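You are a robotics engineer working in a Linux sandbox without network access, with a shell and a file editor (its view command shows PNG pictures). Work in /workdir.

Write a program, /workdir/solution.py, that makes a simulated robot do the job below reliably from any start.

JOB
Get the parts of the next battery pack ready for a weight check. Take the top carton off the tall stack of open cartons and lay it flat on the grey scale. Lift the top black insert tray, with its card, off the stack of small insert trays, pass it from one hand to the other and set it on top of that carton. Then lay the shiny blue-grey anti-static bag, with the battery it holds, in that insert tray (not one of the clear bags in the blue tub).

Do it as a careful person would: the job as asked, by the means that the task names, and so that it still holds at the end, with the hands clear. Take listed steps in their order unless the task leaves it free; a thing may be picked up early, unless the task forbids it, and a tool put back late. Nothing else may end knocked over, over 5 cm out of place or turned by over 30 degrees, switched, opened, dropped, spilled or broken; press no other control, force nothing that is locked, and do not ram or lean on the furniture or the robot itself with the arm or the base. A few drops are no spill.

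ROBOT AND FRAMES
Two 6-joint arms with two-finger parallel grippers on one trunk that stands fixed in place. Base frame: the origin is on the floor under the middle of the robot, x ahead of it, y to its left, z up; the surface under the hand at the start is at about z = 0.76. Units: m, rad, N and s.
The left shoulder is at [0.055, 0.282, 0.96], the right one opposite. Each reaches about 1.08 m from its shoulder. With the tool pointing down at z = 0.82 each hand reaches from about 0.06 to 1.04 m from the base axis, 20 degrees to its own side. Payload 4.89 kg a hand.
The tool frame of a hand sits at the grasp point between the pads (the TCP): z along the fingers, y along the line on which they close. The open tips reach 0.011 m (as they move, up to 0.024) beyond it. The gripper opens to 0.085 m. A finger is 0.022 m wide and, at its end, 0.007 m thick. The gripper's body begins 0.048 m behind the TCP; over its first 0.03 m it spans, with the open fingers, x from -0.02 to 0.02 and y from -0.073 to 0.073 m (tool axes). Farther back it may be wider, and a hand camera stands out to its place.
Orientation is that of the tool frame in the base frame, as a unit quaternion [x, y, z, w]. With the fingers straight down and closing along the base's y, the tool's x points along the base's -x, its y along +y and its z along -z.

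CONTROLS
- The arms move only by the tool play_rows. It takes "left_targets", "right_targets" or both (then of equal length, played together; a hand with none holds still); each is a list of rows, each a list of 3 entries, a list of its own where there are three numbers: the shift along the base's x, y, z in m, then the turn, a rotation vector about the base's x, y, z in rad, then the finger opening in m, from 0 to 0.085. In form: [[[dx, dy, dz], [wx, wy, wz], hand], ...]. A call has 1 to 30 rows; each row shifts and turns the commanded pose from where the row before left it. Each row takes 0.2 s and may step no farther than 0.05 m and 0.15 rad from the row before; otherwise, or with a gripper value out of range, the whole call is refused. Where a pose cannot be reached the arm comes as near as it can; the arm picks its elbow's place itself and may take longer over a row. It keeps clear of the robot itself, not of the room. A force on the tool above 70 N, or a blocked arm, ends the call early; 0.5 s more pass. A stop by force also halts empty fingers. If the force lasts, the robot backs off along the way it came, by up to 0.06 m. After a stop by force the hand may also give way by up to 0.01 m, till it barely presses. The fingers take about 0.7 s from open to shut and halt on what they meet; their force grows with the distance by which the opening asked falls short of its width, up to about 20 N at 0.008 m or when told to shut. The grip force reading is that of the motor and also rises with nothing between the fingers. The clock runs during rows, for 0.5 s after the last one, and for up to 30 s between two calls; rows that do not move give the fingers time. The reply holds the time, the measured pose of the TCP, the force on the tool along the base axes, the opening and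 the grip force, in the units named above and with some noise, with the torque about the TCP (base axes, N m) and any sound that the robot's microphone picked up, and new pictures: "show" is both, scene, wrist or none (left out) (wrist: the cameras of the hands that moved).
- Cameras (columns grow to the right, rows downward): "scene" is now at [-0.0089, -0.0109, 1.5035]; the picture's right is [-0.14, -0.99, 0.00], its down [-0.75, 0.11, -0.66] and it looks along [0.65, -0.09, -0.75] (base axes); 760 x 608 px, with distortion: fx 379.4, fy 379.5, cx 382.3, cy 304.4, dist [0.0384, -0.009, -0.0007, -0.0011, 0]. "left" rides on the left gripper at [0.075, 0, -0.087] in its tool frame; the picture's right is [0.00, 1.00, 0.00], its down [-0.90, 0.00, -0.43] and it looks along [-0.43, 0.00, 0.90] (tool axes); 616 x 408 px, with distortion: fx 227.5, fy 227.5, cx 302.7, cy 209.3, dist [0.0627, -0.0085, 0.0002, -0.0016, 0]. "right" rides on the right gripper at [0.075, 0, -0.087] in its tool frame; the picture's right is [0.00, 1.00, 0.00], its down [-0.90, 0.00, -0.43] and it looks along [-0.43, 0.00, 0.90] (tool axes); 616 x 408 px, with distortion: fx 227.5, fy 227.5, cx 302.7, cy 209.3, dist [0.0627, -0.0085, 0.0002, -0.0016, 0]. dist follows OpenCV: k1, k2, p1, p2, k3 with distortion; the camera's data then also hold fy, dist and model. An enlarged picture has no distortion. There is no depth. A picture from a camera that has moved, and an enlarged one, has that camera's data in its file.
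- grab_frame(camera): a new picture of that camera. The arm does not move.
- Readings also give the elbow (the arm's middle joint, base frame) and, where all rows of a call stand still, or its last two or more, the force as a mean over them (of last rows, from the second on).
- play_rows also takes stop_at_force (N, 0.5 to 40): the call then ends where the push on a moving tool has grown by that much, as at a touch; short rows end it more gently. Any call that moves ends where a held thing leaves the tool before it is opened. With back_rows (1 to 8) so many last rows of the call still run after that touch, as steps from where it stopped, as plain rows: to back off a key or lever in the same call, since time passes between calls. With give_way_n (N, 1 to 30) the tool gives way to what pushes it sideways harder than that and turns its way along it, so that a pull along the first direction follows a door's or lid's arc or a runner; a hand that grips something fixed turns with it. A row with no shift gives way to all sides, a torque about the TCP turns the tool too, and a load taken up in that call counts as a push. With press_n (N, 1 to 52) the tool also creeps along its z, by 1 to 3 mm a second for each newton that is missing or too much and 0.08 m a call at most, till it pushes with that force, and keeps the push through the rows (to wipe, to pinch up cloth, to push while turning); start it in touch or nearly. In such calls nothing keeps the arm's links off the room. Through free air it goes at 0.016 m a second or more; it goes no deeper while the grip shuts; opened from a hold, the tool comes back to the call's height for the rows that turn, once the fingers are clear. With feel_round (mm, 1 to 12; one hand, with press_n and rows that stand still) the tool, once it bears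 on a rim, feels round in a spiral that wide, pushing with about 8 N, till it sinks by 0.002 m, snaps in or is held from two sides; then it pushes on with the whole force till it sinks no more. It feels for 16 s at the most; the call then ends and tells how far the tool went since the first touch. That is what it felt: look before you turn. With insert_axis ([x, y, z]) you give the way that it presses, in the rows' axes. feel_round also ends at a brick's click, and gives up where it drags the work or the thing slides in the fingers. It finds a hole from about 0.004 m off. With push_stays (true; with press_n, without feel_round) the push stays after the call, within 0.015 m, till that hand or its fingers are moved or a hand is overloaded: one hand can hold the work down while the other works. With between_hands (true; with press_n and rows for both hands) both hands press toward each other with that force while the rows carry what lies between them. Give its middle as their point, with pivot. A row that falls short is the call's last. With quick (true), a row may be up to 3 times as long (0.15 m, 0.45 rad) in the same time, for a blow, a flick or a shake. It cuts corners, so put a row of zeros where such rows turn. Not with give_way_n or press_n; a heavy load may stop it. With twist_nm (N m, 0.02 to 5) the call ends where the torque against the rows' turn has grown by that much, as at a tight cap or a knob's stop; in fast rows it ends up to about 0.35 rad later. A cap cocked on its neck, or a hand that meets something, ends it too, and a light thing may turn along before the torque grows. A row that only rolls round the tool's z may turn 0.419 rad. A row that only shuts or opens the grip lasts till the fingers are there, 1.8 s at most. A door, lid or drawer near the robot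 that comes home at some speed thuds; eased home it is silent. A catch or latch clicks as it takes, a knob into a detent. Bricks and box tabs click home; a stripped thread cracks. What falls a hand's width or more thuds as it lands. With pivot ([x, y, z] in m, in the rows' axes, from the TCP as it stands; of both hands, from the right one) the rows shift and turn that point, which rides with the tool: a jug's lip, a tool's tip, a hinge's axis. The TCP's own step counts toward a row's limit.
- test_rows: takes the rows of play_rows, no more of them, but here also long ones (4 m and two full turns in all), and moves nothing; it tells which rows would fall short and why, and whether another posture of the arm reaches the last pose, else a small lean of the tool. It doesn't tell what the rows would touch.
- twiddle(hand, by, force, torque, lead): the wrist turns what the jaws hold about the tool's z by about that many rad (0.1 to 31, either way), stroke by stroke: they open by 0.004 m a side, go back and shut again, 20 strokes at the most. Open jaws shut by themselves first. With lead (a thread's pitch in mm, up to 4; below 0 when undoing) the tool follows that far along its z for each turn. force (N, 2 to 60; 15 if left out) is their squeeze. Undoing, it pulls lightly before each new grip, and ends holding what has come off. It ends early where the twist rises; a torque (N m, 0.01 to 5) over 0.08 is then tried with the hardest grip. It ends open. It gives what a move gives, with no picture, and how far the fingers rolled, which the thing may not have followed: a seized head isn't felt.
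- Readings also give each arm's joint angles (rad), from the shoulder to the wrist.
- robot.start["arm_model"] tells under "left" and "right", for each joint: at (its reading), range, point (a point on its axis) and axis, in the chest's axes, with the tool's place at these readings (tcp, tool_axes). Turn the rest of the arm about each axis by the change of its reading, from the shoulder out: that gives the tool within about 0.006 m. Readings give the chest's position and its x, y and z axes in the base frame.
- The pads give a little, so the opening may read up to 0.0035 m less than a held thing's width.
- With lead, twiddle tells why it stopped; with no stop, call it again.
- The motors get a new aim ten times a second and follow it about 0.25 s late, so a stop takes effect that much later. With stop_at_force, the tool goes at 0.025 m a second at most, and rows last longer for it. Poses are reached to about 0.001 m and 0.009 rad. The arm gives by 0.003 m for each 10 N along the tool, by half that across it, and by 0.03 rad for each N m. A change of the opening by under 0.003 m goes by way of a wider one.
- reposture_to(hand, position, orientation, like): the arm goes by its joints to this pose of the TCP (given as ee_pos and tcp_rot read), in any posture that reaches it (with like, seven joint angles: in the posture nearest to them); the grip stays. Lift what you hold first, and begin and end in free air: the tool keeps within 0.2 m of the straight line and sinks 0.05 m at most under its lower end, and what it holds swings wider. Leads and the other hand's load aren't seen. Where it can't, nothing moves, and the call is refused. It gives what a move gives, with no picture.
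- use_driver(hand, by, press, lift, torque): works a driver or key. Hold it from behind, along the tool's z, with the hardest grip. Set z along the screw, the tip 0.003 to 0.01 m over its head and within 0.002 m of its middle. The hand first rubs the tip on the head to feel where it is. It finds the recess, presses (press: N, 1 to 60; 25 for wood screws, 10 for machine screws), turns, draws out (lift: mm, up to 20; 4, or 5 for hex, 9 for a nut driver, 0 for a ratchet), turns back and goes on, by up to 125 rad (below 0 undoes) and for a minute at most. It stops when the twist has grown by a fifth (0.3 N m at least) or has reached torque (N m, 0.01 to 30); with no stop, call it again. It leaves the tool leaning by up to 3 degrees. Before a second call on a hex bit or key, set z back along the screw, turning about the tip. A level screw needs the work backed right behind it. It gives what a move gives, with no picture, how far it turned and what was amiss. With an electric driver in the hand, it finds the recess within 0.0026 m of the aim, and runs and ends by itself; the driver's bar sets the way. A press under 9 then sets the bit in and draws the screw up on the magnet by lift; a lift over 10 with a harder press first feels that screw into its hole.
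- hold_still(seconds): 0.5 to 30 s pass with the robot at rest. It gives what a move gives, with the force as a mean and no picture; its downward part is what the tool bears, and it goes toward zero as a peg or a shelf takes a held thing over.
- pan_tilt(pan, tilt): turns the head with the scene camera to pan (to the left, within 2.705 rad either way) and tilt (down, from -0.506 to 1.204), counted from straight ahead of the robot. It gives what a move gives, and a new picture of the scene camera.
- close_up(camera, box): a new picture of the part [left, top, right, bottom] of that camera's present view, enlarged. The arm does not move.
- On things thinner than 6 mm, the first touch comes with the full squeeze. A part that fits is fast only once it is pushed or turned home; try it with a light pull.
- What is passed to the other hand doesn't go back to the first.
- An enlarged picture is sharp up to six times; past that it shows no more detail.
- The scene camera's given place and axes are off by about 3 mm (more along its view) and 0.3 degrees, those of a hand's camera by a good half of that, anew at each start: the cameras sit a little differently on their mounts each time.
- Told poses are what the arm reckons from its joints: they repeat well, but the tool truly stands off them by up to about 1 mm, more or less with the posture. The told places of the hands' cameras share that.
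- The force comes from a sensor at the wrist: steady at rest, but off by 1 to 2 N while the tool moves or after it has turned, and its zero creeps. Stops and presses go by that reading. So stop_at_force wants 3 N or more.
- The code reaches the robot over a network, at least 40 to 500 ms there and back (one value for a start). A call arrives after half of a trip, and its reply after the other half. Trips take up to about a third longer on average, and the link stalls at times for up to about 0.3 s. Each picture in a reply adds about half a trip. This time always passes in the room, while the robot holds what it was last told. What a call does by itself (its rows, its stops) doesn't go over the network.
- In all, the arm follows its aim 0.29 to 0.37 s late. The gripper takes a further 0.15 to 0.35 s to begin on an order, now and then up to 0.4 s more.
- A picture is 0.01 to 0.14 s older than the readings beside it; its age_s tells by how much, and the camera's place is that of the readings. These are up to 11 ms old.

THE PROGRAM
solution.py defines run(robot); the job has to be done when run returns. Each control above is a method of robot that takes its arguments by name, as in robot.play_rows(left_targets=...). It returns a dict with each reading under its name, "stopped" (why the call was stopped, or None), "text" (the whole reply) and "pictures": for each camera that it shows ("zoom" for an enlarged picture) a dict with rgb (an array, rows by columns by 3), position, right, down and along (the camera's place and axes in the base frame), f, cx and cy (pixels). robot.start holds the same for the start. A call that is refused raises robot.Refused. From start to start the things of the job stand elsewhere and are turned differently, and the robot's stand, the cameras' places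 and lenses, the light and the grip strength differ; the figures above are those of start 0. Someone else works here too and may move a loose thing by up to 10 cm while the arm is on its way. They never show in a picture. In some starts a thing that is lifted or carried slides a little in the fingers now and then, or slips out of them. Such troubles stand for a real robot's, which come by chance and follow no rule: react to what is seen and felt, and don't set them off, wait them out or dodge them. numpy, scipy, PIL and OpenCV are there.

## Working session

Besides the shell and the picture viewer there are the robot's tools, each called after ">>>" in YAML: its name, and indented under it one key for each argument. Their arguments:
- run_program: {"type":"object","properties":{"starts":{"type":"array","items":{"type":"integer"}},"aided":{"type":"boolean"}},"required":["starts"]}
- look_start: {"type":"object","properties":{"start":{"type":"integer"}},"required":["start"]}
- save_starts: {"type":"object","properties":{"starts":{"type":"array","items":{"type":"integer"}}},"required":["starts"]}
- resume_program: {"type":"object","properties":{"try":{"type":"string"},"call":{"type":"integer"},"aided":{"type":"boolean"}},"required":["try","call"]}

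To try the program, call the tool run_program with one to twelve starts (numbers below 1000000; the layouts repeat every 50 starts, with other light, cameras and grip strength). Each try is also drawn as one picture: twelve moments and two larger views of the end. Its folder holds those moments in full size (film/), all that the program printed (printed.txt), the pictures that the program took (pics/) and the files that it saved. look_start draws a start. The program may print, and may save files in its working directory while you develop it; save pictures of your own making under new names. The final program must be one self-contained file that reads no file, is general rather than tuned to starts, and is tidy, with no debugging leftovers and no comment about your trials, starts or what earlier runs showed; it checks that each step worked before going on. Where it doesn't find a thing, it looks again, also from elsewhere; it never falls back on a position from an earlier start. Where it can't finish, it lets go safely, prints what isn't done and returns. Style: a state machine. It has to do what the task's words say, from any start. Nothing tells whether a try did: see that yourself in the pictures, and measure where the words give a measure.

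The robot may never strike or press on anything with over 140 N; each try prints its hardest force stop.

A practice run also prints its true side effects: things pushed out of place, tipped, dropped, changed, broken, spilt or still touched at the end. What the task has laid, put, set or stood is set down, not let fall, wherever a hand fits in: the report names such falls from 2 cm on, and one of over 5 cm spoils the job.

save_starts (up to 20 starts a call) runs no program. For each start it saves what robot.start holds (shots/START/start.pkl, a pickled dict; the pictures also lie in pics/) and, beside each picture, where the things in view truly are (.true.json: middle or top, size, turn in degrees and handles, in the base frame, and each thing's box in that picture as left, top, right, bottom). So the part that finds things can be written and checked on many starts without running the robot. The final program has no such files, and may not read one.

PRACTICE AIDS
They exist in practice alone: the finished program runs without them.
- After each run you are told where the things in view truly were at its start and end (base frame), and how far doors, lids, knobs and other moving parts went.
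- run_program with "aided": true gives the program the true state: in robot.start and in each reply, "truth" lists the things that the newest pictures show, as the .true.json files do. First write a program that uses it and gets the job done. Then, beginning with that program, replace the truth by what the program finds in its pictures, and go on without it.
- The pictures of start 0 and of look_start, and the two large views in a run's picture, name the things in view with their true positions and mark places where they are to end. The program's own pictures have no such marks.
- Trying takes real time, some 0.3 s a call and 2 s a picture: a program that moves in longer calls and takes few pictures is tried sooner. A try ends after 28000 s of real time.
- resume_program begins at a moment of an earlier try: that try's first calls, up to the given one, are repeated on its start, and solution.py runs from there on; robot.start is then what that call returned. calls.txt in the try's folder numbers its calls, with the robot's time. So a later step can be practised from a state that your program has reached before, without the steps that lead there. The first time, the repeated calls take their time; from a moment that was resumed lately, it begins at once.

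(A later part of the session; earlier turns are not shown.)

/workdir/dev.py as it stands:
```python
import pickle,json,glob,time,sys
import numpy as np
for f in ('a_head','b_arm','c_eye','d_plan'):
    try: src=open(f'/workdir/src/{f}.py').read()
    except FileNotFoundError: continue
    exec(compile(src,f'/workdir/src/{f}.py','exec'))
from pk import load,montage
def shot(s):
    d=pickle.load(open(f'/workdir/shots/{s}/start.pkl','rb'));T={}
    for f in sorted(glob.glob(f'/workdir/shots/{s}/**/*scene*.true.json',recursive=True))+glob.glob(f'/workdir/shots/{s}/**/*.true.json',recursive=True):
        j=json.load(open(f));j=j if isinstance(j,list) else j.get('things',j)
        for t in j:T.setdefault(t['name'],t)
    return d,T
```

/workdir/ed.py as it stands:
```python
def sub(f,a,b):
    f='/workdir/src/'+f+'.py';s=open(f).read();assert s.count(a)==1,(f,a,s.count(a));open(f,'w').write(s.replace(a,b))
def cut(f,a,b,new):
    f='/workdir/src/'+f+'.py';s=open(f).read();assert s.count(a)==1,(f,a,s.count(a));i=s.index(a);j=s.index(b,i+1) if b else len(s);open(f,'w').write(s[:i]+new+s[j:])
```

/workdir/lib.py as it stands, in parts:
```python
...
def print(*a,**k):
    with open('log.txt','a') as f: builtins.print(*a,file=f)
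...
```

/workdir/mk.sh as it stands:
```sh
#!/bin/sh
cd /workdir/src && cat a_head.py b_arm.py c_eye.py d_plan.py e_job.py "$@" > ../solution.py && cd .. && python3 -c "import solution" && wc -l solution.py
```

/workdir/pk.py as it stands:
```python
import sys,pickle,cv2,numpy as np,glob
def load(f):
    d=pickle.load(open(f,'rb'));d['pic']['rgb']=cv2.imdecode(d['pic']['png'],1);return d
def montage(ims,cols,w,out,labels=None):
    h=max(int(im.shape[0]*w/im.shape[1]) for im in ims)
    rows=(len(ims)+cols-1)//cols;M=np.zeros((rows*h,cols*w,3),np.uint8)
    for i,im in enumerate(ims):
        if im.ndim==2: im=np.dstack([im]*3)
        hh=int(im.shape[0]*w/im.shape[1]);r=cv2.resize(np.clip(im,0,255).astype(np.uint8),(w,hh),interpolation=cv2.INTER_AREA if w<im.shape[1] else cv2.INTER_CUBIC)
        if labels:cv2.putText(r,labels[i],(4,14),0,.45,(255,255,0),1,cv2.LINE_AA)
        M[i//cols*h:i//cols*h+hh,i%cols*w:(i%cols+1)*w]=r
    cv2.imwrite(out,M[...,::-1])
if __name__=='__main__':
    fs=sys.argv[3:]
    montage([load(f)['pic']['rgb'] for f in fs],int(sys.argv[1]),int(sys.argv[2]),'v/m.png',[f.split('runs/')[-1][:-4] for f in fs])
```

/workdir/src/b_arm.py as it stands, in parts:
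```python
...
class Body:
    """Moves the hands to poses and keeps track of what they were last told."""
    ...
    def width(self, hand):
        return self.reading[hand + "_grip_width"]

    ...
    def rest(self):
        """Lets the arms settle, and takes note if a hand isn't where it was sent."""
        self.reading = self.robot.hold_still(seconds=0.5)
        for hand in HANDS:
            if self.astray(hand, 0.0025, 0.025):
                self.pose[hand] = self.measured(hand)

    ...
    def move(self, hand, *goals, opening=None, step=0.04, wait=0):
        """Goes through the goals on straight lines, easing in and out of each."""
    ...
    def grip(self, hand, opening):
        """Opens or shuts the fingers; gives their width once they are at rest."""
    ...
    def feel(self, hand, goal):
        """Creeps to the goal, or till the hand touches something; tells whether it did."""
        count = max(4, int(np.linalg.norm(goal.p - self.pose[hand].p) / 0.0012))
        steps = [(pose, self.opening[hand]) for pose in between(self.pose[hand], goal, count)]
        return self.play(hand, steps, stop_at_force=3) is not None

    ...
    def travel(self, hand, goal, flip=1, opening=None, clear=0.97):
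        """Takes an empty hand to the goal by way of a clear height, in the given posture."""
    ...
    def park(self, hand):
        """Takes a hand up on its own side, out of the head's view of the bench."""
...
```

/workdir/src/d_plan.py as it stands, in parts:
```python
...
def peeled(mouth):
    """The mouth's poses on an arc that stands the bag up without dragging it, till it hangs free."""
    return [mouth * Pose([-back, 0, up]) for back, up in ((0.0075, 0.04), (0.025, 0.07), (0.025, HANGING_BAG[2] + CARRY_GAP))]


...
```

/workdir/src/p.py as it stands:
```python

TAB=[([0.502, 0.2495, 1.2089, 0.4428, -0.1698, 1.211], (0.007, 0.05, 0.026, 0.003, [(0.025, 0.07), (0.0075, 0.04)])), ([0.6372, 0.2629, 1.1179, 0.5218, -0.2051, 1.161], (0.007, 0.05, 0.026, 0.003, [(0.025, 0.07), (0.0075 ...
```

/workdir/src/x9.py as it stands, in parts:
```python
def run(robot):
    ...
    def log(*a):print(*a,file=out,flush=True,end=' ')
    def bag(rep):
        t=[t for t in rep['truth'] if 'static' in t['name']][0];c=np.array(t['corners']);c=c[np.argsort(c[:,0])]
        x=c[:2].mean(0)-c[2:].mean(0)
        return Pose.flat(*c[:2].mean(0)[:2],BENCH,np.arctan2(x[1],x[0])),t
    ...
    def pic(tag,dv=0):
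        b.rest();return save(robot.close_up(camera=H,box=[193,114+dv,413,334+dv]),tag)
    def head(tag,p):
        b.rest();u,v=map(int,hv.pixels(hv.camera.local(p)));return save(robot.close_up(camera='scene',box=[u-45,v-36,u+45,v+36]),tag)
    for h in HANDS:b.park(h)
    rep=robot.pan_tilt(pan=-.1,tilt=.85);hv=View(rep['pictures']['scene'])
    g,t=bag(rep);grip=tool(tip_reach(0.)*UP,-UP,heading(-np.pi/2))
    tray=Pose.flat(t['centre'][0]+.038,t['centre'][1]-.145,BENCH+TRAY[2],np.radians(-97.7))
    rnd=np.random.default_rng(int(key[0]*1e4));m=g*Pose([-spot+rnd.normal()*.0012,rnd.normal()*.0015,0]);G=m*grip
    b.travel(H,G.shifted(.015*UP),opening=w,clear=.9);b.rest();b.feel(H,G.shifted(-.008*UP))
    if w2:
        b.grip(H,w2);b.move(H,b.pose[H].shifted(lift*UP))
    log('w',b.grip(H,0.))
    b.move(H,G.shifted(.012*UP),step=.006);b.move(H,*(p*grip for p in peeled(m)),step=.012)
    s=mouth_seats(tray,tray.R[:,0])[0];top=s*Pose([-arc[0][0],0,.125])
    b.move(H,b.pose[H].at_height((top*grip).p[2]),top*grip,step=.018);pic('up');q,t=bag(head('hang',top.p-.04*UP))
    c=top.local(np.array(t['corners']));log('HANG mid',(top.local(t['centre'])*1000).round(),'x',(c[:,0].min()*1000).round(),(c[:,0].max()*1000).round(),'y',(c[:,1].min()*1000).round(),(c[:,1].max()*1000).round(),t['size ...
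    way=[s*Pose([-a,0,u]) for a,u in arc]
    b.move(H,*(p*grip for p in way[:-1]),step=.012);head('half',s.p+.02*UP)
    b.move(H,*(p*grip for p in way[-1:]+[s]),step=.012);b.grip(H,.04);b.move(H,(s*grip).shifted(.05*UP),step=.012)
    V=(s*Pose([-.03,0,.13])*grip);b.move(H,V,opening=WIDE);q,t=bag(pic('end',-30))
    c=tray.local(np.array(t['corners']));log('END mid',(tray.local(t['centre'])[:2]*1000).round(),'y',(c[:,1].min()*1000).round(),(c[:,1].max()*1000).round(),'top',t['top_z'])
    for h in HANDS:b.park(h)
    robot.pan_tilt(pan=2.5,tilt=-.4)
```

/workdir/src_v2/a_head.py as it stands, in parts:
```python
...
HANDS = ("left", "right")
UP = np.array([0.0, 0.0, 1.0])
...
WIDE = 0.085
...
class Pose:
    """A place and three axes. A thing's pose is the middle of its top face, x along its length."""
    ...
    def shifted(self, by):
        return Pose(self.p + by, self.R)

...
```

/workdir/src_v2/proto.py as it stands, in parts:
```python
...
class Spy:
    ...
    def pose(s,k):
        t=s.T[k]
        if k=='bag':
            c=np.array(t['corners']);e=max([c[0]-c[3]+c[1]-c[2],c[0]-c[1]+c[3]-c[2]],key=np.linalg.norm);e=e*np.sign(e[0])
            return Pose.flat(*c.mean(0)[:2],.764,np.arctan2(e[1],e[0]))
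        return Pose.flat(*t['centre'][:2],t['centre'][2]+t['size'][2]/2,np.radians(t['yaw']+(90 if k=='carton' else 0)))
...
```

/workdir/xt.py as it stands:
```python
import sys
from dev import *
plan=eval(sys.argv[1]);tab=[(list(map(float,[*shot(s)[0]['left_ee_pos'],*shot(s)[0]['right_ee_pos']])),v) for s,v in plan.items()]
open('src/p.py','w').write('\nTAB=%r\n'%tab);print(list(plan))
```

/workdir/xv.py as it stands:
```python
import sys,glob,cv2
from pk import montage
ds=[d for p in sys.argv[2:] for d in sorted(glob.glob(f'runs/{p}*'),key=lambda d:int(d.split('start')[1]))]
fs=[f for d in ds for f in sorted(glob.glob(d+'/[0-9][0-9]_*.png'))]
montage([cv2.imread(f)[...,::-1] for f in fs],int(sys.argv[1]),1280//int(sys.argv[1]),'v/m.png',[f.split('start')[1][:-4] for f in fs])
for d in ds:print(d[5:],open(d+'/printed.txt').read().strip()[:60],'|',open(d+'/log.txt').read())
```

View /workdir/v/m.png

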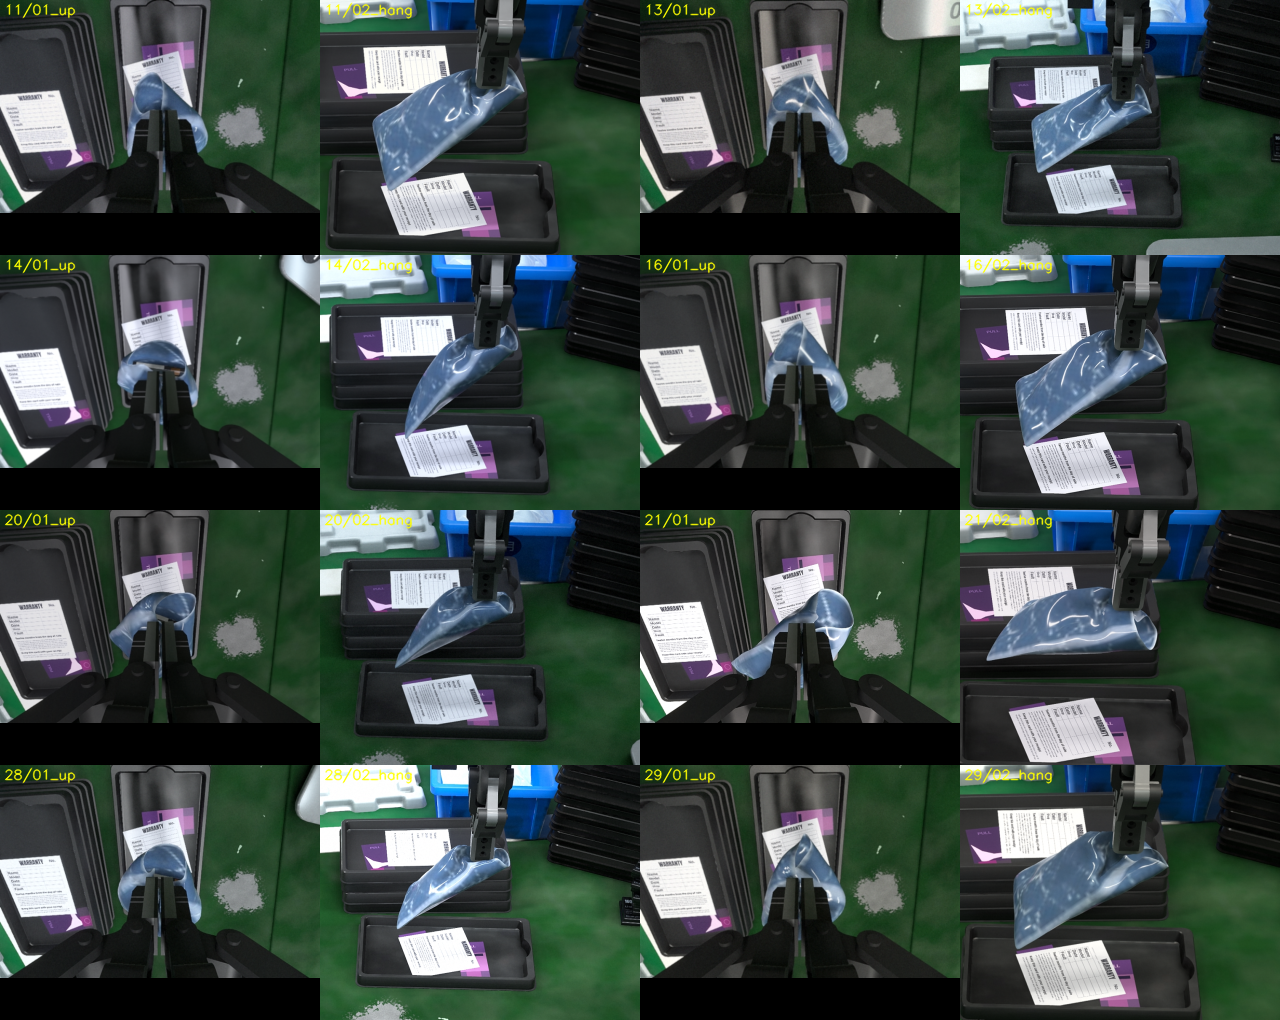

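```bash
cd /workdir && python3 pk.py 3 430 runs/038_start13/0[12]_*.png runs/038_start11/02_*.png; ls runs/038_start13 runs/038_start13/film runs/038_start13/pics; cat runs/038_start13/log.txt; echo; cat runs/038_start11/log.txt
```

```text
runs/038_start13:
01_up.png
02_hang.png
calls.txt
film
film.png
log.txt
pics
printed.txt
solution.py

runs/038_start13/film:
00_0s.png
01_6s.png
02_6s.png
03_7s.png
04_13s.png
05_18s.png
06_18s.png
07_23s.png
08_28s.png
09_37s.png
10_37s.png
11_40s.png

runs/038_start13/pics:
000_left.json
000_left.png
000_right.json
000_right.png
000_scene.json
000_scene.png
004_scene.json
004_scene.png
023_zoom.json
023_zoom.png
025_zoom.json
025_zoom.png
w 0.0017 
w 0.0016 Traceback (most recent call last):
  File "/workdir/pk.py", line 15, in <module>
    montage([load(f)['pic']['rgb'] for f in fs],int(sys.argv[1]),int(sys.argv[2]),'v/m.png',[f.split('runs/')[-1][:-4] for f in fs])
             ~~~~^^^
  File "/workdir/pk.py", line 3, in load
    d=pickle.load(open(f,'rb'));d['pic']['rgb']=cv2.imdecode(d['pic']['png'],1);return d
_pickle.UnpicklingError: A load persistent id instruction was encountered, but no persistent_load function was specified.
```

View /workdir/v/m.png

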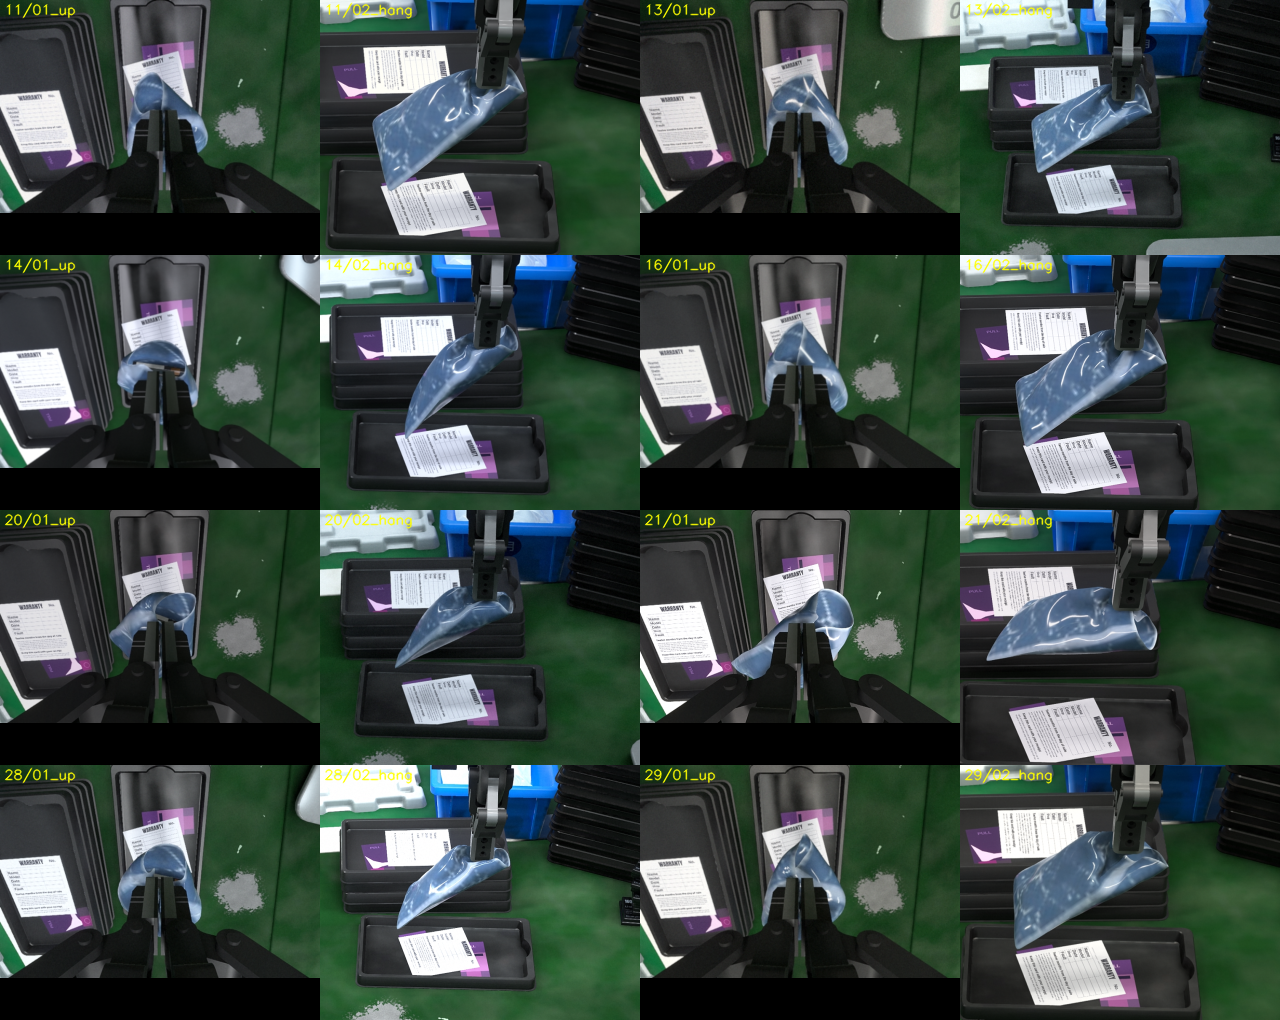

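```bash
cd /workdir && python3 -c "
import cv2
from pk import montage
fs=['runs/038_start13/01_up.png','runs/038_start13/02_hang.png','runs/038_start13/film/11_40s.png']
ims=[cv2.imread(f)[...,::-1] for f in fs];print([i.shape for i in ims])
montage(ims,3,500,'v/m.png',['']*3)"
```

```text
[(411, 616, 3), (607, 760, 3), (400, 640, 3)]
```

View /workdir/v/m.png

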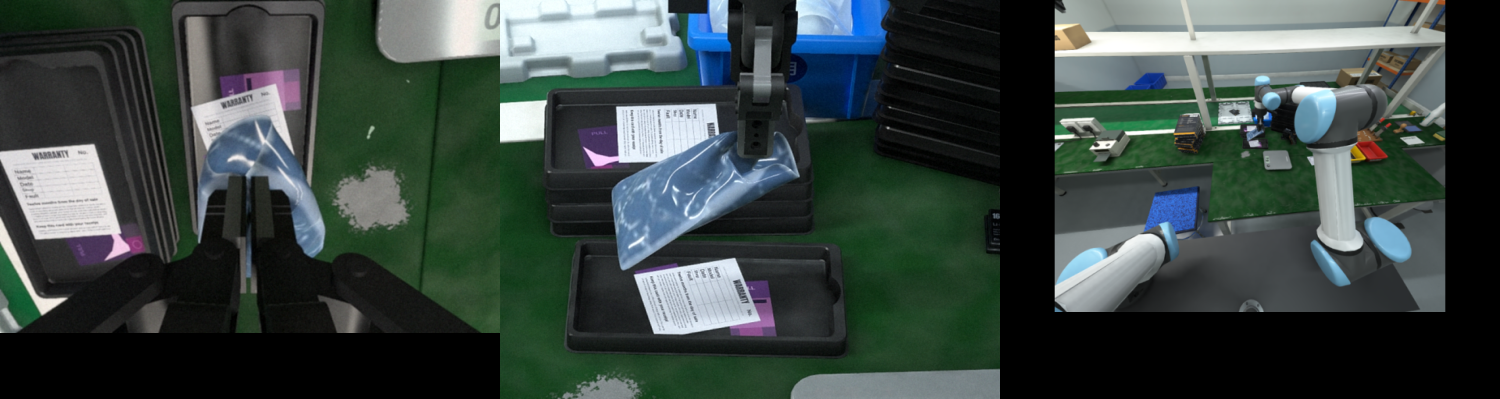

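```bash
cd /workdir && python3 - <<'E'
from ed import *
cut('x9',"    rnd=np.random","    s=mouth_seats",'''    rnd=np.random.default_rng(int(key[0]*1e4))
    for i in range(4):
        m=g*Pose([-spot+rnd.normal()*.0012,rnd.normal()*.0015,0]);G=m*grip
        b.travel(H,G.shifted(.015*UP),opening=w,clear=.8 if i else .9);b.grip(H,w);b.feel(H,G.shifted(-.008*UP))
        if w2:
            b.grip(H,w2);b.move(H,b.pose[H].shifted(lift*UP))
        b.grip(H,0.);b.move(H,G.shifted(.012*UP),peeled(m)[0]*grip,step=.008);log('w',b.width(H))
        if i<3:
            b.move(H,G.shifted(.004*UP),step=.012);b.grip(H,w);b.move(H,G.shifted(.03*UP));g,t=bag(robot.grab_frame(camera=H))
    b.move(H,*(p*grip for p in peeled(m)[1:]),step=.012)
''')
sub('x9',",t['size'])",")")
E
python3 xt.py "{s:(.011 if i<4 else .002,.05,.026,.003,[(.025,.07),(.0075,.04)]) for i,s in enumerate((22,25,26,27,11,13,14,16,20,21,28,29))}" && ./mk.sh p.py x9.py
```

```text
[22, 25, 26, 27, 11, 13, 14, 16, 20, 21, 28, 29]
1488 solution.py
```

>>> run_program:
  starts: [22,25,26,27,11,13,14,16,20,21,28,29]
  aided: true

```text
start 22: the program ran to its end; ended at 145 s after 71 calls; force stops 0; side effects: none; picture: runs/039_start22/film.png
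truly, at the start (base frame, m): battery carton middle [0.81, 0.302, 0.954], turned -90.0 degrees; check scale middle [0.401, -0.025, 0.769], turned -7.0 degrees; insert tray middle [0.927, -0.107, 0.807], turned -94.0 degrees; front filled anti-static bag middle [0.766, 0.031, 0.764]; insert top [0.927, -0.105, 0.803], turned -94.0 degrees; battery carton middle [0.84, 0.325, 0.934], turned -88.0 degrees; check scale tare button middle [0.445, -0.093, 0.779], slid to -0.0 (shut 0.0, open 0.002); battery carton middle [0.835, 0.309, 0.913], turned -90.0 degrees
truly, at the end (base frame, m): battery carton middle [0.81, 0.302, 0.954], turned -90.0 degrees; check scale middle [0.401, -0.025, 0.769], turned -7.0 degrees; insert tray middle [0.927, -0.107, 0.807], turned -94.0 degrees; front filled anti-static bag middle [0.8, -0.117, 0.775]; insert top [0.927, -0.105, 0.803], turned -94.0 degrees
truly, parts that move: check scale tare button slides from 0 (shut) to 2 (open) mm: -0 at the start, -0 to -0 on the way, -0 at the end
0.011 0.05 0.026 0.003 [(0.025, 0.07), (0.0075, 0.04)]

start 25: the program ran to its end; ended at 148 s after 71 calls; force stops 0; side effects: bagged battery was pushed out of place; picture: runs/039_start25/film.png
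truly, at the start (base frame, m): battery carton middle [0.76, 0.202, 0.954], turned -90.0 degrees; check scale middle [0.464, -0.22, 0.769], turned 139.0 degrees; insert tray middle [0.877, -0.207, 0.807], turned -94.0 degrees; front filled anti-static bag middle [0.716, -0.069, 0.764]; insert top [0.877, -0.205, 0.803], turned -94.0 degrees; check scale tare button middle [0.466, -0.139, 0.779], slid to -0.0 (shut 0.0, open 0.002); battery carton middle [0.79, 0.225, 0.934], turned -88.0 degrees; battery carton middle [0.785, 0.209, 0.913], turned -90.0 degrees
truly, at the end (base frame, m): battery carton middle [0.76, 0.202, 0.954], turned -90.0 degrees; check scale middle [0.464, -0.22, 0.769], turned 139.0 degrees; insert tray middle [0.877, -0.207, 0.807], turned -94.0 degrees; front filled anti-static bag middle [0.759, -0.219, 0.775]; insert top [0.877, -0.205, 0.803], turned -94.0 degrees
truly, parts that move: check scale tare button slides from 0 (shut) to 2 (open) mm: -0 at the start, -0 to -0 on the way, -0 at the end; dust flap turns from 0 (shut) to 150 (open) degrees: 79 at the start, 79 to 79 on the way, 79 at the end
0.011 0.05 0.026 0.003 [(0.025, 0.07), (0.0075, 0.04)]

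start 26: the program ran to its end; ended at 139 s after 70 calls; force stops 0; side effects: none; picture: runs/039_start26/film.png
truly, at the start (base frame, m): battery carton middle [0.81, 0.252, 0.954], turned -90.0 degrees; check scale middle [0.427, -0.383, 0.769], turned -38.0 degrees; insert tray middle [0.927, -0.157, 0.807], turned -94.0 degrees; front filled anti-static bag middle [0.766, -0.019, 0.764]; insert top [0.927, -0.155, 0.803], turned -94.0 degrees; phone battery middle [0.812, -0.439, 0.821], turned 142.0 degrees; phone battery middle [0.84, -0.42, 0.825], turned -134.0 degrees; short battery middle [0.849, -0.404, 0.821], turned -126.0 degrees; phone battery middle [0.813, -0.44, 0.816], turned 145.0 degrees; adhesive strip middle [0.791, -0.192, 0.762], its own corners [[0.764, -0.176, 0.762], [0.762, -0.206, 0.762], [0.818, -0.208, 0.762], [0.819, -0.178, 0.762]], 100% lying open; phone battery middle [0.813, -0.441, 0.812], turned 146.0 degrees; short battery middle [0.851, -0.405, 0.816], turned -126.0 degrees; phone battery middle [0.81, -0.443, 0.807], turned 150.0 degrees; short battery middle [0.845, -0.403, 0.807], turned -120.0 degrees; short battery middle [0.853, -0.406, 0.812], turned -125.0 degrees; insert tray middle [0.803, -0.165, 0.767], turned -98.0 degrees
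truly, at the end (base frame, m): battery carton middle [0.81, 0.252, 0.954], turned -90.0 degrees; check scale middle [0.427, -0.383, 0.769], turned -38.0 degrees; insert tray middle [0.927, -0.157, 0.807], turned -94.0 degrees; front filled anti-static bag middle [0.808, -0.172, 0.773]; insert top [0.927, -0.155, 0.803], turned -94.0 degrees
truly, parts that move: dust flap turns from 0 (shut) to 150 (open) degrees: 79 at the start, 79 to 79 on the way, 79 at the end; dust flap turns from 0 (shut) to 150 (open) degrees: 75.8 at the start, 75.8 to 75.8 on the way, 75.8 at the end; dust flap turns from 0 (shut) to 150 (open) degrees: 79 at the start, 79 to 79 on the way, 79 at the end
0.011 0.05 0.026 0.003 [(0.025, 0.07), (0.0075, 0.04)]

start 27: the program ran to its end; ended at 139 s after 70 calls; force stops 0; side effects: bagged battery was pushed out of place; picture: runs/039_start27/film.png
truly, at the start (base frame, m): battery carton middle [0.76, 0.302, 0.954], turned -90.0 degrees; check scale middle [0.483, -0.132, 0.769], turned -15.0 degrees; insert tray middle [0.877, -0.107, 0.807], turned -94.0 degrees; front filled anti-static bag middle [0.716, 0.031, 0.764]; insert top [0.877, -0.105, 0.803], turned -94.0 degrees; check scale tare button middle [0.517, -0.206, 0.779], slid to -0.0 (shut 0.0, open 0.002); battery carton middle [0.79, 0.325, 0.934], turned -88.0 degrees; battery carton middle [0.785, 0.309, 0.913], turned -90.0 degrees; battery carton middle [0.788, 0.321, 0.893], turned -97.0 degrees; battery carton middle [0.792, 0.325, 0.872], turned -101.0 degrees
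truly, at the end (base frame, m): battery carton middle [0.76, 0.302, 0.954], turned -90.0 degrees; check scale middle [0.483, -0.132, 0.769], turned -15.0 degrees; insert tray middle [0.877, -0.107, 0.807], turned -94.0 degrees; front filled anti-static bag middle [0.758, -0.118, 0.775]; insert top [0.877, -0.105, 0.803], turned -94.0 degrees
truly, parts that move: check scale tare button slides from 0 (shut) to 2 (open) mm: -0 at the start, -0 to -0 on the way, -0 at the end; dust flap turns from 0 (shut) to 150 (open) degrees: 79 at the start, 79 to 79 on the way, 79 at the end; dust flap turns from 0 (shut) to 150 (open) degrees: 79.5 at the start, 79.5 to 79.5 on the way, 79.5 at the end; dust flap turns from 0 (shut) to 150 (open) degrees: 79 at the start, 79 to 79 on the way, 79 at the end
0.011 0.05 0.026 0.003 [(0.025, 0.07), (0.0075, 0.04)]

start 11: the program ran to its end; ended at 148 s after 71 calls; force stops 0; side effects: none; picture: runs/039_start11/film.png
truly, at the start (base frame, m): battery carton middle [0.76, 0.252, 0.954], turned -90.0 degrees; check scale middle [0.399, -0.069, 0.769], turned -136.0 degrees; insert tray middle [0.877, -0.157, 0.807], turned -94.0 degrees; front filled anti-static bag middle [0.716, -0.019, 0.764]; insert top [0.877, -0.155, 0.803], turned -94.0 degrees; battery carton middle [0.79, 0.275, 0.934], turned -88.0 degrees; battery carton middle [0.785, 0.259, 0.913], turned -90.0 degrees; battery carton middle [0.788, 0.271, 0.893], turned -97.0 degrees; battery carton middle [0.792, 0.275, 0.872], turned -101.0 degrees
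truly, at the end (base frame, m): battery carton middle [0.76, 0.252, 0.954], turned -90.0 degrees; check scale middle [0.399, -0.069, 0.769], turned -136.0 degrees; insert tray middle [0.877, -0.157, 0.807], turned -94.0 degrees; front filled anti-static bag middle [0.756, -0.164, 0.774]; insert top [0.877, -0.155, 0.803], turned -94.0 degrees
truly, parts that move: check scale tare button slides from 0 (shut) to 2 (open) mm: -0 at the start, -0 to -0 on the way, -0 at the end
0.002 0.05 0.026 0.003 [(0.025, 0.07), (0.0075, 0.04)]

start 13: the program ran to its end; ended at 146 s after 71 calls; force stops 0; side effects: bagged battery was pushed out of place; picture: runs/039_start13/film.png
truly, at the start (base frame, m): battery carton middle [0.76, 0.302, 0.954], turned -90.0 degrees; check scale middle [0.58, -0.235, 0.769], turned 176.0 degrees; insert tray middle [0.877, -0.107, 0.807], turned -94.0 degrees; front filled anti-static bag middle [0.716, 0.031, 0.764]; insert top [0.877, -0.105, 0.803], turned -94.0 degrees; battery carton middle [0.79, 0.325, 0.934], turned -88.0 degrees; battery carton middle [0.785, 0.309, 0.913], turned -90.0 degrees; battery carton middle [0.788, 0.32, 0.893], turned -97.0 degrees; battery carton middle [0.792, 0.324, 0.872], turned -101.0 degrees; tuck tongue middle [0.884, 0.302, 0.95], turned to 75.4 degrees (shut -20.0, open 90.0); battery carton middle [0.788, 0.33, 0.852], turned -105.0 degrees; tuck tongue middle [0.914, 0.329, 0.928], turned to 78.8 degrees (shut -20.0, open 90.0); battery carton middle [0.814, 0.337, 0.831], turned -106.0 degrees; dust flap middle [0.879, 0.252, 0.853], turned to 79.0 degrees (shut 0.0, open 150.0); battery carton middle [0.811, 0.339, 0.811], turned -105.0 degrees; battery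 carton middle [0.8, 0.334, 0.791], turned -104.0 degrees
truly, at the end (base frame, m): battery carton middle [0.76, 0.302, 0.954], turned -90.0 degrees; check scale middle [0.58, -0.235, 0.769], turned 176.0 degrees; insert tray middle [0.877, -0.107, 0.807], turned -94.0 degrees; front filled anti-static bag middle [0.751, -0.119, 0.772]; insert top [0.877, -0.105, 0.803], turned -94.0 degrees
truly, parts that move: tuck tongue turns from -20 (shut) to 90 (open) degrees: 75.4 at the start, 75.4 to 75.4 on the way, 75.4 at the end; tuck tongue turns from -20 (shut) to 90 (open) degrees: 78.8 at the start, 78.8 to 78.8 on the way, 78.8 at the end; dust flap turns from 0 (shut) to 150 (open) degrees: 79 at the start, 79 to 79 on the way, 79 at the end; check scale tare button slides from 0 (shut) to 2 (open) mm: -0 at the start, -0 to -0 on the way, -0 at the end
0.002 0.05 0.026 0.003 [(0.025, 0.07), (0.0075, 0.04)]

start 14: the program ran to its end; ended at 134 s after 71 calls; force stops 0; side effects: none; picture: runs/039_start14/film.png
truly, at the start (base frame, m): battery carton middle [0.81, 0.252, 0.954], turned -90.0 degrees; check scale middle [0.571, -0.236, 0.769], turned 49.0 degrees; insert tray middle [0.927, -0.157, 0.807], turned -94.0 degrees; front filled anti-static bag middle [0.766, -0.019, 0.764]; insert top [0.927, -0.155, 0.803], turned -94.0 degrees; battery carton middle [0.84, 0.275, 0.934], turned -88.0 degrees; battery carton middle [0.835, 0.259, 0.913], turned -90.0 degrees; battery carton middle [0.838, 0.27, 0.893], turned -97.0 degrees; battery carton middle [0.842, 0.274, 0.872], turned -101.0 degrees; battery carton middle [0.837, 0.28, 0.852], turned -105.0 degrees; tuck tongue middle [0.934, 0.252, 0.95], turned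 to 75.4 degrees (shut -20.0, open 90.0); check scale tare button middle [0.652, -0.238, 0.779], slid to -0.0 (shut 0.0, open 0.002); battery carton middle [0.864, 0.287, 0.831], turned -106.0 degrees; battery carton middle [0.861, 0.289, 0.811], turned -105.0 degrees; battery carton middle [0.85, 0.284, 0.791], turned -104.0 degrees; tuck tongue middle [0.964, 0.279, 0.928], turned to 78.8 degrees (shut -20.0, open 90.0)
truly, at the end (base frame, m): battery carton middle [0.81, 0.252, 0.954], turned -90.0 degrees; check scale middle [0.571, -0.236, 0.769], turned 49.0 degrees; insert tray middle [0.927, -0.157, 0.807], turned -94.0 degrees; front filled anti-static bag middle [0.811, -0.165, 0.772]; insert top [0.927, -0.155, 0.803], turned -94.0 degrees
truly, parts that move: tuck tongue turns from -20 (shut) to 90 (open) degrees: 75.4 at the start, 75.4 to 75.4 on the way, 75.4 at the end; check scale tare button slides from 0 (shut) to 2 (open) mm: -0 at the start, -0 to -0 on the way, -0 at the end; tuck tongue turns from -20 (shut) to 90 (open) degrees: 78.8 at the start, 78.8 to 78.8 on the way, 78.8 at the end
0.002 0.05 0.026 0.003 [(0.025, 0.07), (0.0075, 0.04)]

start 16: the program ran to its end; ended at 168 s after 72 calls; force stops 0; side effects: none; picture: runs/039_start16/film.png
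truly, at the start (base frame, m): battery carton middle [0.76, 0.252, 0.954], turned -90.0 degrees; check scale middle [0.493, -0.317, 0.769], turned 1.0 degrees; insert tray middle [0.877, -0.157, 0.807], turned -94.0 degrees; front filled anti-static bag middle [0.716, -0.019, 0.764]; insert top [0.877, -0.155, 0.803], turned -94.0 degrees; battery carton middle [0.79, 0.275, 0.934], turned -88.0 degrees
truly, at the end (base frame, m): battery carton middle [0.76, 0.252, 0.954], turned -90.0 degrees; check scale middle [0.493, -0.317, 0.769], turned 1.0 degrees; insert tray middle [0.877, -0.157, 0.807], turned -94.0 degrees; front filled anti-static bag middle [0.743, -0.158, 0.776]; insert top [0.877, -0.155, 0.803], turned -94.0 degrees
truly, parts that move: dust flap turns from 0 (shut) to 150 (open) degrees: 79 at the start, 79 to 79 on the way, 79 at the end
0.002 0.05 0.026 0.003 [(0.025, 0.07), (0.0075, 0.04)]

start 20: the program ran to its end; ended at 158 s after 69 calls; force stops 0; side effects: none; picture: runs/039_start20/film.png
truly, at the start (base frame, m): battery carton middle [0.81, 0.302, 0.954], turned -90.0 degrees; check scale middle [0.636, -0.35, 0.769], turned 90.0 degrees; insert tray middle [0.927, -0.107, 0.807], turned -94.0 degrees; front filled anti-static bag middle [0.766, 0.031, 0.764]; insert top [0.927, -0.105, 0.803], turned -94.0 degrees; battery carton middle [0.84, 0.325, 0.934], turned -88.0 degrees; battery carton middle [0.835, 0.309, 0.913], turned -90.0 degrees; battery carton middle [0.838, 0.321, 0.893], turned -97.0 degrees
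truly, at the end (base frame, m): battery carton middle [0.81, 0.302, 0.954], turned -90.0 degrees; check scale middle [0.636, -0.35, 0.769], turned 90.0 degrees; insert tray middle [0.927, -0.107, 0.807], turned -94.0 degrees; front filled anti-static bag middle [0.794, -0.105, 0.773]; insert top [0.927, -0.105, 0.803], turned -94.0 degrees
truly, parts that move: check scale tare button slides from 0 (shut) to 2 (open) mm: -0 at the start, -0 to -0 on the way, -0 at the end
0.002 0.05 0.026 0.003 [(0.025, 0.07), (0.0075, 0.04)]

start 21: the program ran to its end; ended at 163 s after 70 calls; force stops 0; side effects: bagged battery was pushed out of place; picture: runs/039_start21/film.png
truly, at the start (base frame, m): battery carton middle [0.76, 0.202, 0.954], turned -90.0 degrees; check scale middle [0.383, -0.404, 0.769], turned 105.0 degrees; insert tray middle [0.877, -0.207, 0.807], turned -94.0 degrees; front filled anti-static bag middle [0.716, -0.069, 0.764]; insert top [0.877, -0.205, 0.803], turned -94.0 degrees; check scale tare button middle [0.429, -0.338, 0.779], slid to -0.0 (shut 0.0, open 0.002); adhesive strip middle [0.741, -0.242, 0.762], its own corners [[0.713, -0.226, 0.762], [0.712, -0.256, 0.762], [0.768, -0.258, 0.762], [0.769, -0.228, 0.762]], 100% lying open; insert tray middle [0.753, -0.215, 0.767], turned -98.0 degrees; phone battery middle [0.762, -0.489, 0.821], turned 142.0 degrees; phone battery middle [0.79, -0.47, 0.825], turned -134.0 degrees; warranty card middle [0.756, -0.208, 0.763], its own corners [[0.783, -0.168, 0.763], [0.72, -0.176, 0.763], [0.73, -0.248, 0.763], [0.793, -0.239, 0.763]], 100% lying open; short battery middle [0.798, -0.454, 0.821], turned -126.0 degrees; phone battery middle [0.763, -0.49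, 0.816], turned 145.0 degrees; short battery middle [0.801, -0.455, 0.816], turned -126.0 degrees; phone battery middle [0.763, -0.491, 0.812], turned 146.0 degrees; short battery middle [0.795, -0.453, 0.807], turned -120.0 degrees
truly, at the end (base frame, m): battery carton middle [0.76, 0.202, 0.954], turned -90.0 degrees; check scale middle [0.383, -0.404, 0.769], turned 105.0 degrees; insert tray middle [0.877, -0.207, 0.807], turned -94.0 degrees; front filled anti-static bag middle [0.76, -0.225, 0.775]; insert top [0.877, -0.205, 0.803], turned -94.0 degrees
truly, parts that move: check scale tare button slides from 0 (shut) to 2 (open) mm: -0 at the start, -0 to -0 on the way, -0 at the end; dust flap turns from 0 (shut) to 150 (open) degrees: 79 at the start, 79 to 79 on the way, 79 at the end; dust flap turns from 0 (shut) to 150 (open) degrees: 75.8 at the start, 75.8 to 75.8 on the way, 75.8 at the end; dust flap turns from 0 (shut) to 150 (open) degrees: 79.5 at the start, 79.5 to 79.5 on the way, 79.5 at the end
0.002 0.05 0.026 0.003 [(0.025, 0.07), (0.0075, 0.04)]

start 28: the program ran to its end; ended at 147 s after 69 calls; force stops 0; side effects: none; picture: runs/039_start28/film.png
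truly, at the start (base frame, m): battery carton middle [0.76, 0.252, 0.954], turned -90.0 degrees; check scale middle [0.512, -0.237, 0.769], turned -21.0 degrees; insert tray middle [0.877, -0.157, 0.807], turned -94.0 degrees; front filled anti-static bag middle [0.716, -0.019, 0.764]; insert top [0.877, -0.155, 0.803], turned -94.0 degrees; check scale tare button middle [0.538, -0.314, 0.779], slid to -0.0 (shut 0.0, open 0.002); phone battery middle [0.762, -0.439, 0.821], turned 142.0 degrees; phone battery middle [0.79, -0.42, 0.825], turned -134.0 degrees; short battery middle [0.799, -0.404, 0.821], turned -126.0 degrees; phone battery middle [0.763, -0.44, 0.816], turned 145.0 degrees; phone battery middle [0.763, -0.441, 0.812], turned 146.0 degrees; short battery middle [0.801, -0.405, 0.816], turned -126.0 degrees; phone battery middle [0.76, -0.443, 0.807], turned 150.0 degrees; adhesive strip middle [0.741, -0.192, 0.762], its own corners [[0.714, -0.176, 0.762], [0.712, -0.206, 0.762], [0.768, -0.208, 0.762], [0.769, -0.178, 0.762]], 100% lying open; short battery middle [0.795, -0.403, 0.807], turned -120.0 degrees; short battery middle [0.803, -0.406, 0.812], turned -125.0 degrees
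truly, at the end (base frame, m): battery carton middle [0.76, 0.252, 0.954], turned -90.0 degrees; check scale middle [0.512, -0.237, 0.769], turned -21.0 degrees; insert tray middle [0.877, -0.157, 0.807], turned -94.0 degrees; front filled anti-static bag middle [0.753, -0.164, 0.774]; insert top [0.877, -0.155, 0.803], turned -94.0 degrees
truly, parts that move: check scale tare button slides from 0 (shut) to 2 (open) mm: -0 at the start, -0 to -0 on the way, -0 at the end; dust flap turns from 0 (shut) to 150 (open) degrees: 79 at the start, 79 to 79 on the way, 79 at the end; dust flap turns from 0 (shut) to 150 (open) degrees: 79 at the start, 79 to 79 on the way, 79 at the end; dust flap turns from 0 (shut) to 150 (open) degrees: 75.8 at the start, 75.8 to 75.8 on the way, 75.8 at the end
0.002 0.05 0.026 0.003 [(0.025, 0.07), (0.0075, 0.04)]

start 29: the program ran to its end; ended at 136 s after 70 calls; force stops 0; side effects: none; picture: runs/039_start29/film.png
truly, at the start (base frame, m): battery carton middle [0.76, 0.252, 0.954], turned -90.0 degrees; check scale middle [0.541, -0.329, 0.769], turned 5.0 degrees; insert tray middle [0.877, -0.157, 0.807], turned -94.0 degrees; front filled anti-static bag middle [0.716, -0.019, 0.764]; insert top [0.877, -0.155, 0.803], turned -94.0 degrees; check scale tare button middle [0.598, -0.386, 0.779], slid to -0.0 (shut 0.0, open 0.002); battery carton middle [0.79, 0.275, 0.934], turned -88.0 degrees
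truly, at the end (base frame, m): battery carton middle [0.76, 0.252, 0.954], turned -90.0 degrees; check scale middle [0.541, -0.329, 0.769], turned 5.0 degrees; insert tray middle [0.877, -0.157, 0.807], turned -94.0 degrees; front filled anti-static bag middle [0.758, -0.167, 0.775]; insert top [0.877, -0.155, 0.803], turned -94.0 degrees
truly, parts that move: check scale tare button slides from 0 (shut) to 2 (open) mm: -0 at the start, -0 to -0 on the way, -0 at the end; dust flap turns from 0 (shut) to 150 (open) degrees: 79 at the start, 79 to 79 on the way, 79 at the end; dust flap turns from 0 (shut) to 150 (open) degrees: 79.5 at the start, 79.5 to 79.5 on the way, 79.5 at the end
0.002 0.05 0.026 0.003 [(0.025, 0.07), (0.0075, 0.04)]
```

```bash
cd /workdir && python3 xv.py 8 039 | cut -c1-18,60-
```

```text
039_start11 0.002  0.04)] | w 0.0016 w 0.002 w 0.0016 w 0.0016 HANG mid [-47.   4.  -7.] x -103.0 -2.0 y -22.0 52.0 END mid [-0.  2.] y -26.0 48.0 top 0.798 
039_start13 0.002  0.04)] | w 0.002 w 0.0017 w 0.002 w 0.0026 HANG mid [-38.  -4. -12.] x -84.0 6.0 y -45.0 28.0 END mid [ 5. -2.] y -37.0 39.0 top 0.789 
039_start14 0.002  0.04)] | w 0.0016 w 0.0012 w 0.0012 w 0.0016 HANG mid [-48.   4. -18.] x -100.0 6.0 y -30.0 44.0 END mid [0. 7.] y -38.0 36.0 top 0.794 
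039_start16 0.002  0.04)] | w 0.0016 w 0.0016 w 0.0016 w 0.0016 HANG mid [-25.  -3. -40.] x -34.0 -10.0 y -30.0 47.0 END mid [ -4. -12.] y -38.0 34.0 top 0.8 
039_start20 0.002  0.04)] | w 0.0015 w 0.002 w 0.0015 w 0.0015 HANG mid [-30.  -7. -28.] x -52.0 -0.0 y -37.0 34.0 END mid [ -8. -11.] y -32.0 41.0 top 0.795 
039_start21 0.002  0.04)] | w 0.0016 w 0.0016 w 0.0016 w 0.0019 HANG mid [-43.   8.   6.] x -104.0 12.0 y -19.0 53.0 END mid [10.  7.] y -21.0 52.0 top 0.799 
039_start22 0.011  0.04)] | w 0.0015 w 0.0015 w 0.0015 w 0.0019 HANG mid [-44.  -3.  -7.] x -94.0 5.0 y -41.0 34.0 END mid [ 4. -4.] y -44.0 32.0 top 0.803 
039_start25 0.011  0.04)] | w 0.0016 w 0.0016 w 0.0016 w 0.0016 HANG mid [-47.   5.   4.] x -107.0 4.0 y -20.0 54.0 END mid [4. 6.] y -25.0 50.0 top 0.8 
039_start26 0.011  0.04)] | w 0.0017 w 0.0012 w 0.0017 w 0.0024 HANG mid [-44.   3.  -6.] x -101.0 9.0 y -28.0 47.0 END mid [7. 5.] y -35.0 41.0 top 0.796 
039_start27 0.011  0.04)] | w 0.0015 w 0.0015 w 0.0024 w 0.0028 HANG mid [-33.   8. -25.] x -60.0 1.0 y -21.0 58.0 END mid [3. 4.] y -24.0 49.0 top 0.802 
039_start28 0.002  0.04)] | w 0.0012 w 0.0016 w 0.002 w 0.0028 HANG mid [-25.   4. -30.] x -47.0 2.0 y -27.0 54.0 END mid [ 0. -1.] y -34.0 40.0 top 0.797 
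039_start29 0.002  0.04)] | w 0.0013 w 0.0013 w 0.0016 w 0.0016 HANG mid [-48.   4.  -3.] x -105.0 3.0 y -19.0 54.0 END mid [2. 4.] y -22.0 52.0 top 0.799 
```

View /workdir/v/m.png

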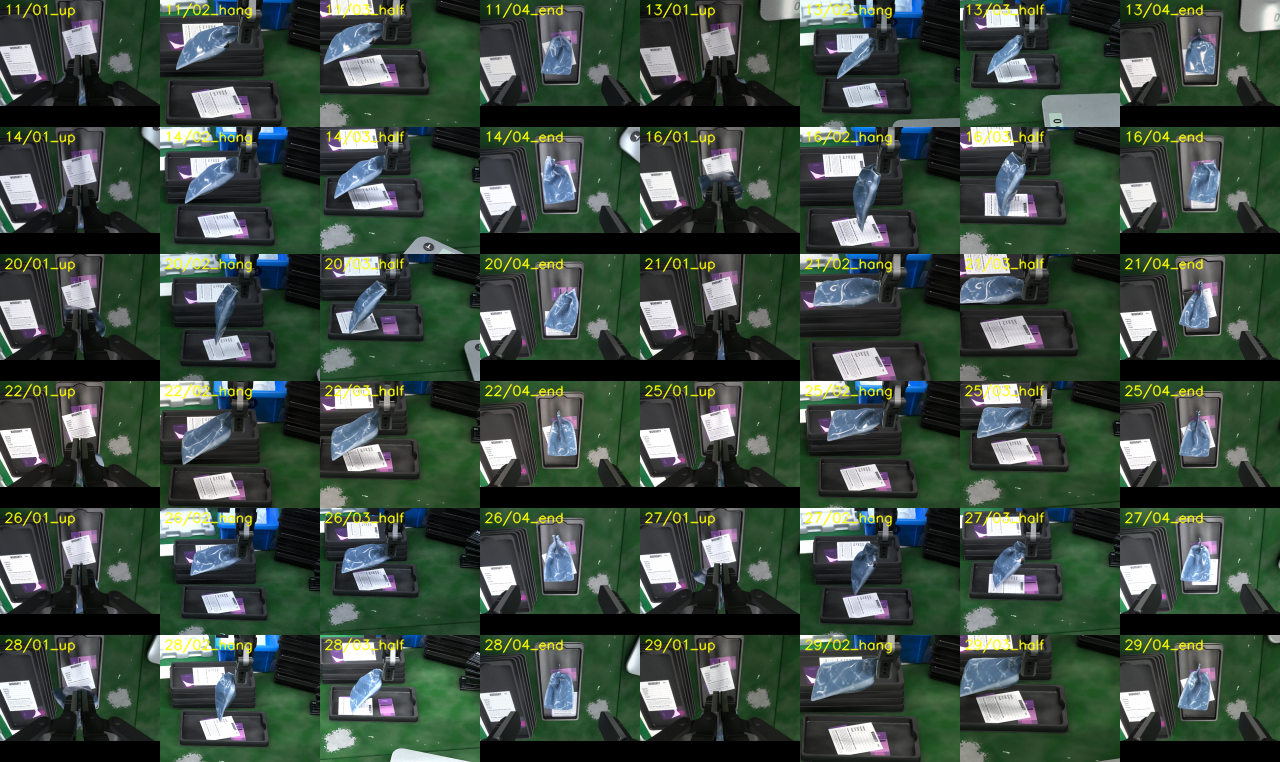

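```bash
cd /workdir && cut -c1-100 runs/038_start13/calls.txt | tail -14; cat > src/x10.py <<'E'

def run(robot):
    b=Body(robot);H='right'
    b.rest();print(b.width(H),b.pose[H].p)
    P=b.pose[H]
    b.move(H,P*Pose([0,0,.055]),P*Pose([.0175,0,.085]),P*Pose([.025,0,.125]),step=.012);b.grip(H,.04);b.move(H,P,opening=WIDE)
    cv2.imwrite('01_end.png',robot.close_up(camera=H,box=[193,114,413,334])['pictures']['zoom']['rgb'][...,::-1])
    for h in HANDS:b.park(h)
    robot.pan_tilt(pan=2.5,tilt=-.4)
E
./mk.sh x10.py
```

```text
6 17.9 s play_rows
7 19.0 s hold_still
8 20.9 s play_rows
9 22.2 s play_rows
10 23.1 s play_rows
11 25.6 s play_rows
12 26.9 s play_rows
13 28.4 s play_rows
14 32.3 s play_rows
15 37.2 s play_rows
16 38.3 s hold_still
17 38.4 s close_up
18 39.5 s hold_still
19 39.6 s close_up
1456 solution.py
```

>>> resume_program:
  try: "038_start13"
  call: 19

```text
start 13: the program ran to its end; ended at 57 s after 7 calls; force stops 0; side effects: bagged battery was pushed out of place; picture: runs/040_start13/film.png
truly, at the start (base frame, m): battery carton middle [0.76, 0.302, 0.954], turned -90.0 degrees; check scale middle [0.58, -0.235, 0.769], turned 176.0 degrees; insert tray middle [0.877, -0.107, 0.807], turned -94.0 degrees; front filled anti-static bag middle [0.716, 0.031, 0.764]; insert top [0.877, -0.105, 0.803], turned -94.0 degrees; battery carton middle [0.79, 0.325, 0.934], turned -88.0 degrees; battery carton middle [0.785, 0.309, 0.913], turned -90.0 degrees; battery carton middle [0.788, 0.32, 0.893], turned -97.0 degrees; battery carton middle [0.792, 0.324, 0.872], turned -101.0 degrees; tuck tongue middle [0.884, 0.302, 0.95], turned to 75.4 degrees (shut -20.0, open 90.0); battery carton middle [0.788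, 0.33, 0.852], turned -105.0 degrees; tuck tongue middle [0.914, 0.329, 0.928], turned to 78.8 degrees (shut -20.0, open 90.0); battery carton middle [0.814, 0.337, 0.831], turned -106.0 degrees; dust flap middle [0.879, 0.252, 0.853], turned to 79.0 degrees (shut 0.0, open 150.0); battery carton middle [0.811, 0.339, 0.811], turned -105.0 degrees; battery carton middle [0.8, 0.334, 0.791], turned -104.0 degrees
truly, at the end (base frame, m): battery carton middle [0.76, 0.302, 0.954], turned -90.0 degrees; check scale middle [0.58, -0.235, 0.769], turned 176.0 degrees; insert tray middle [0.877, -0.107, 0.807], turned -94.0 degrees; front filled anti-static bag middle [0.742, -0.125, 0.768]; insert top [0.877, -0.105, 0.803], turned -94.0 degrees
truly, parts that move: tuck tongue turns from -20 (shut) to 90 (open) degrees: 75.4 at the start, 75.4 to 75.4 on the way, 75.4 at the end; tuck tongue turns from -20 (shut) to 90 (open) degrees: 78.8 at the start, 78.8 to 78.8 on the way, 78.8 at the end; dust flap turns from 0 (shut) to 150 (open) degrees: 79 at the start, 79 to 79 on the way, 79 at the end; check scale tare button slides from 0 (shut) to 2 (open) mm: -0 at the start, -0 to -0 on the way, -0 at the end
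0.0017 [ 0.7506 -0.1411  0.9153]
```

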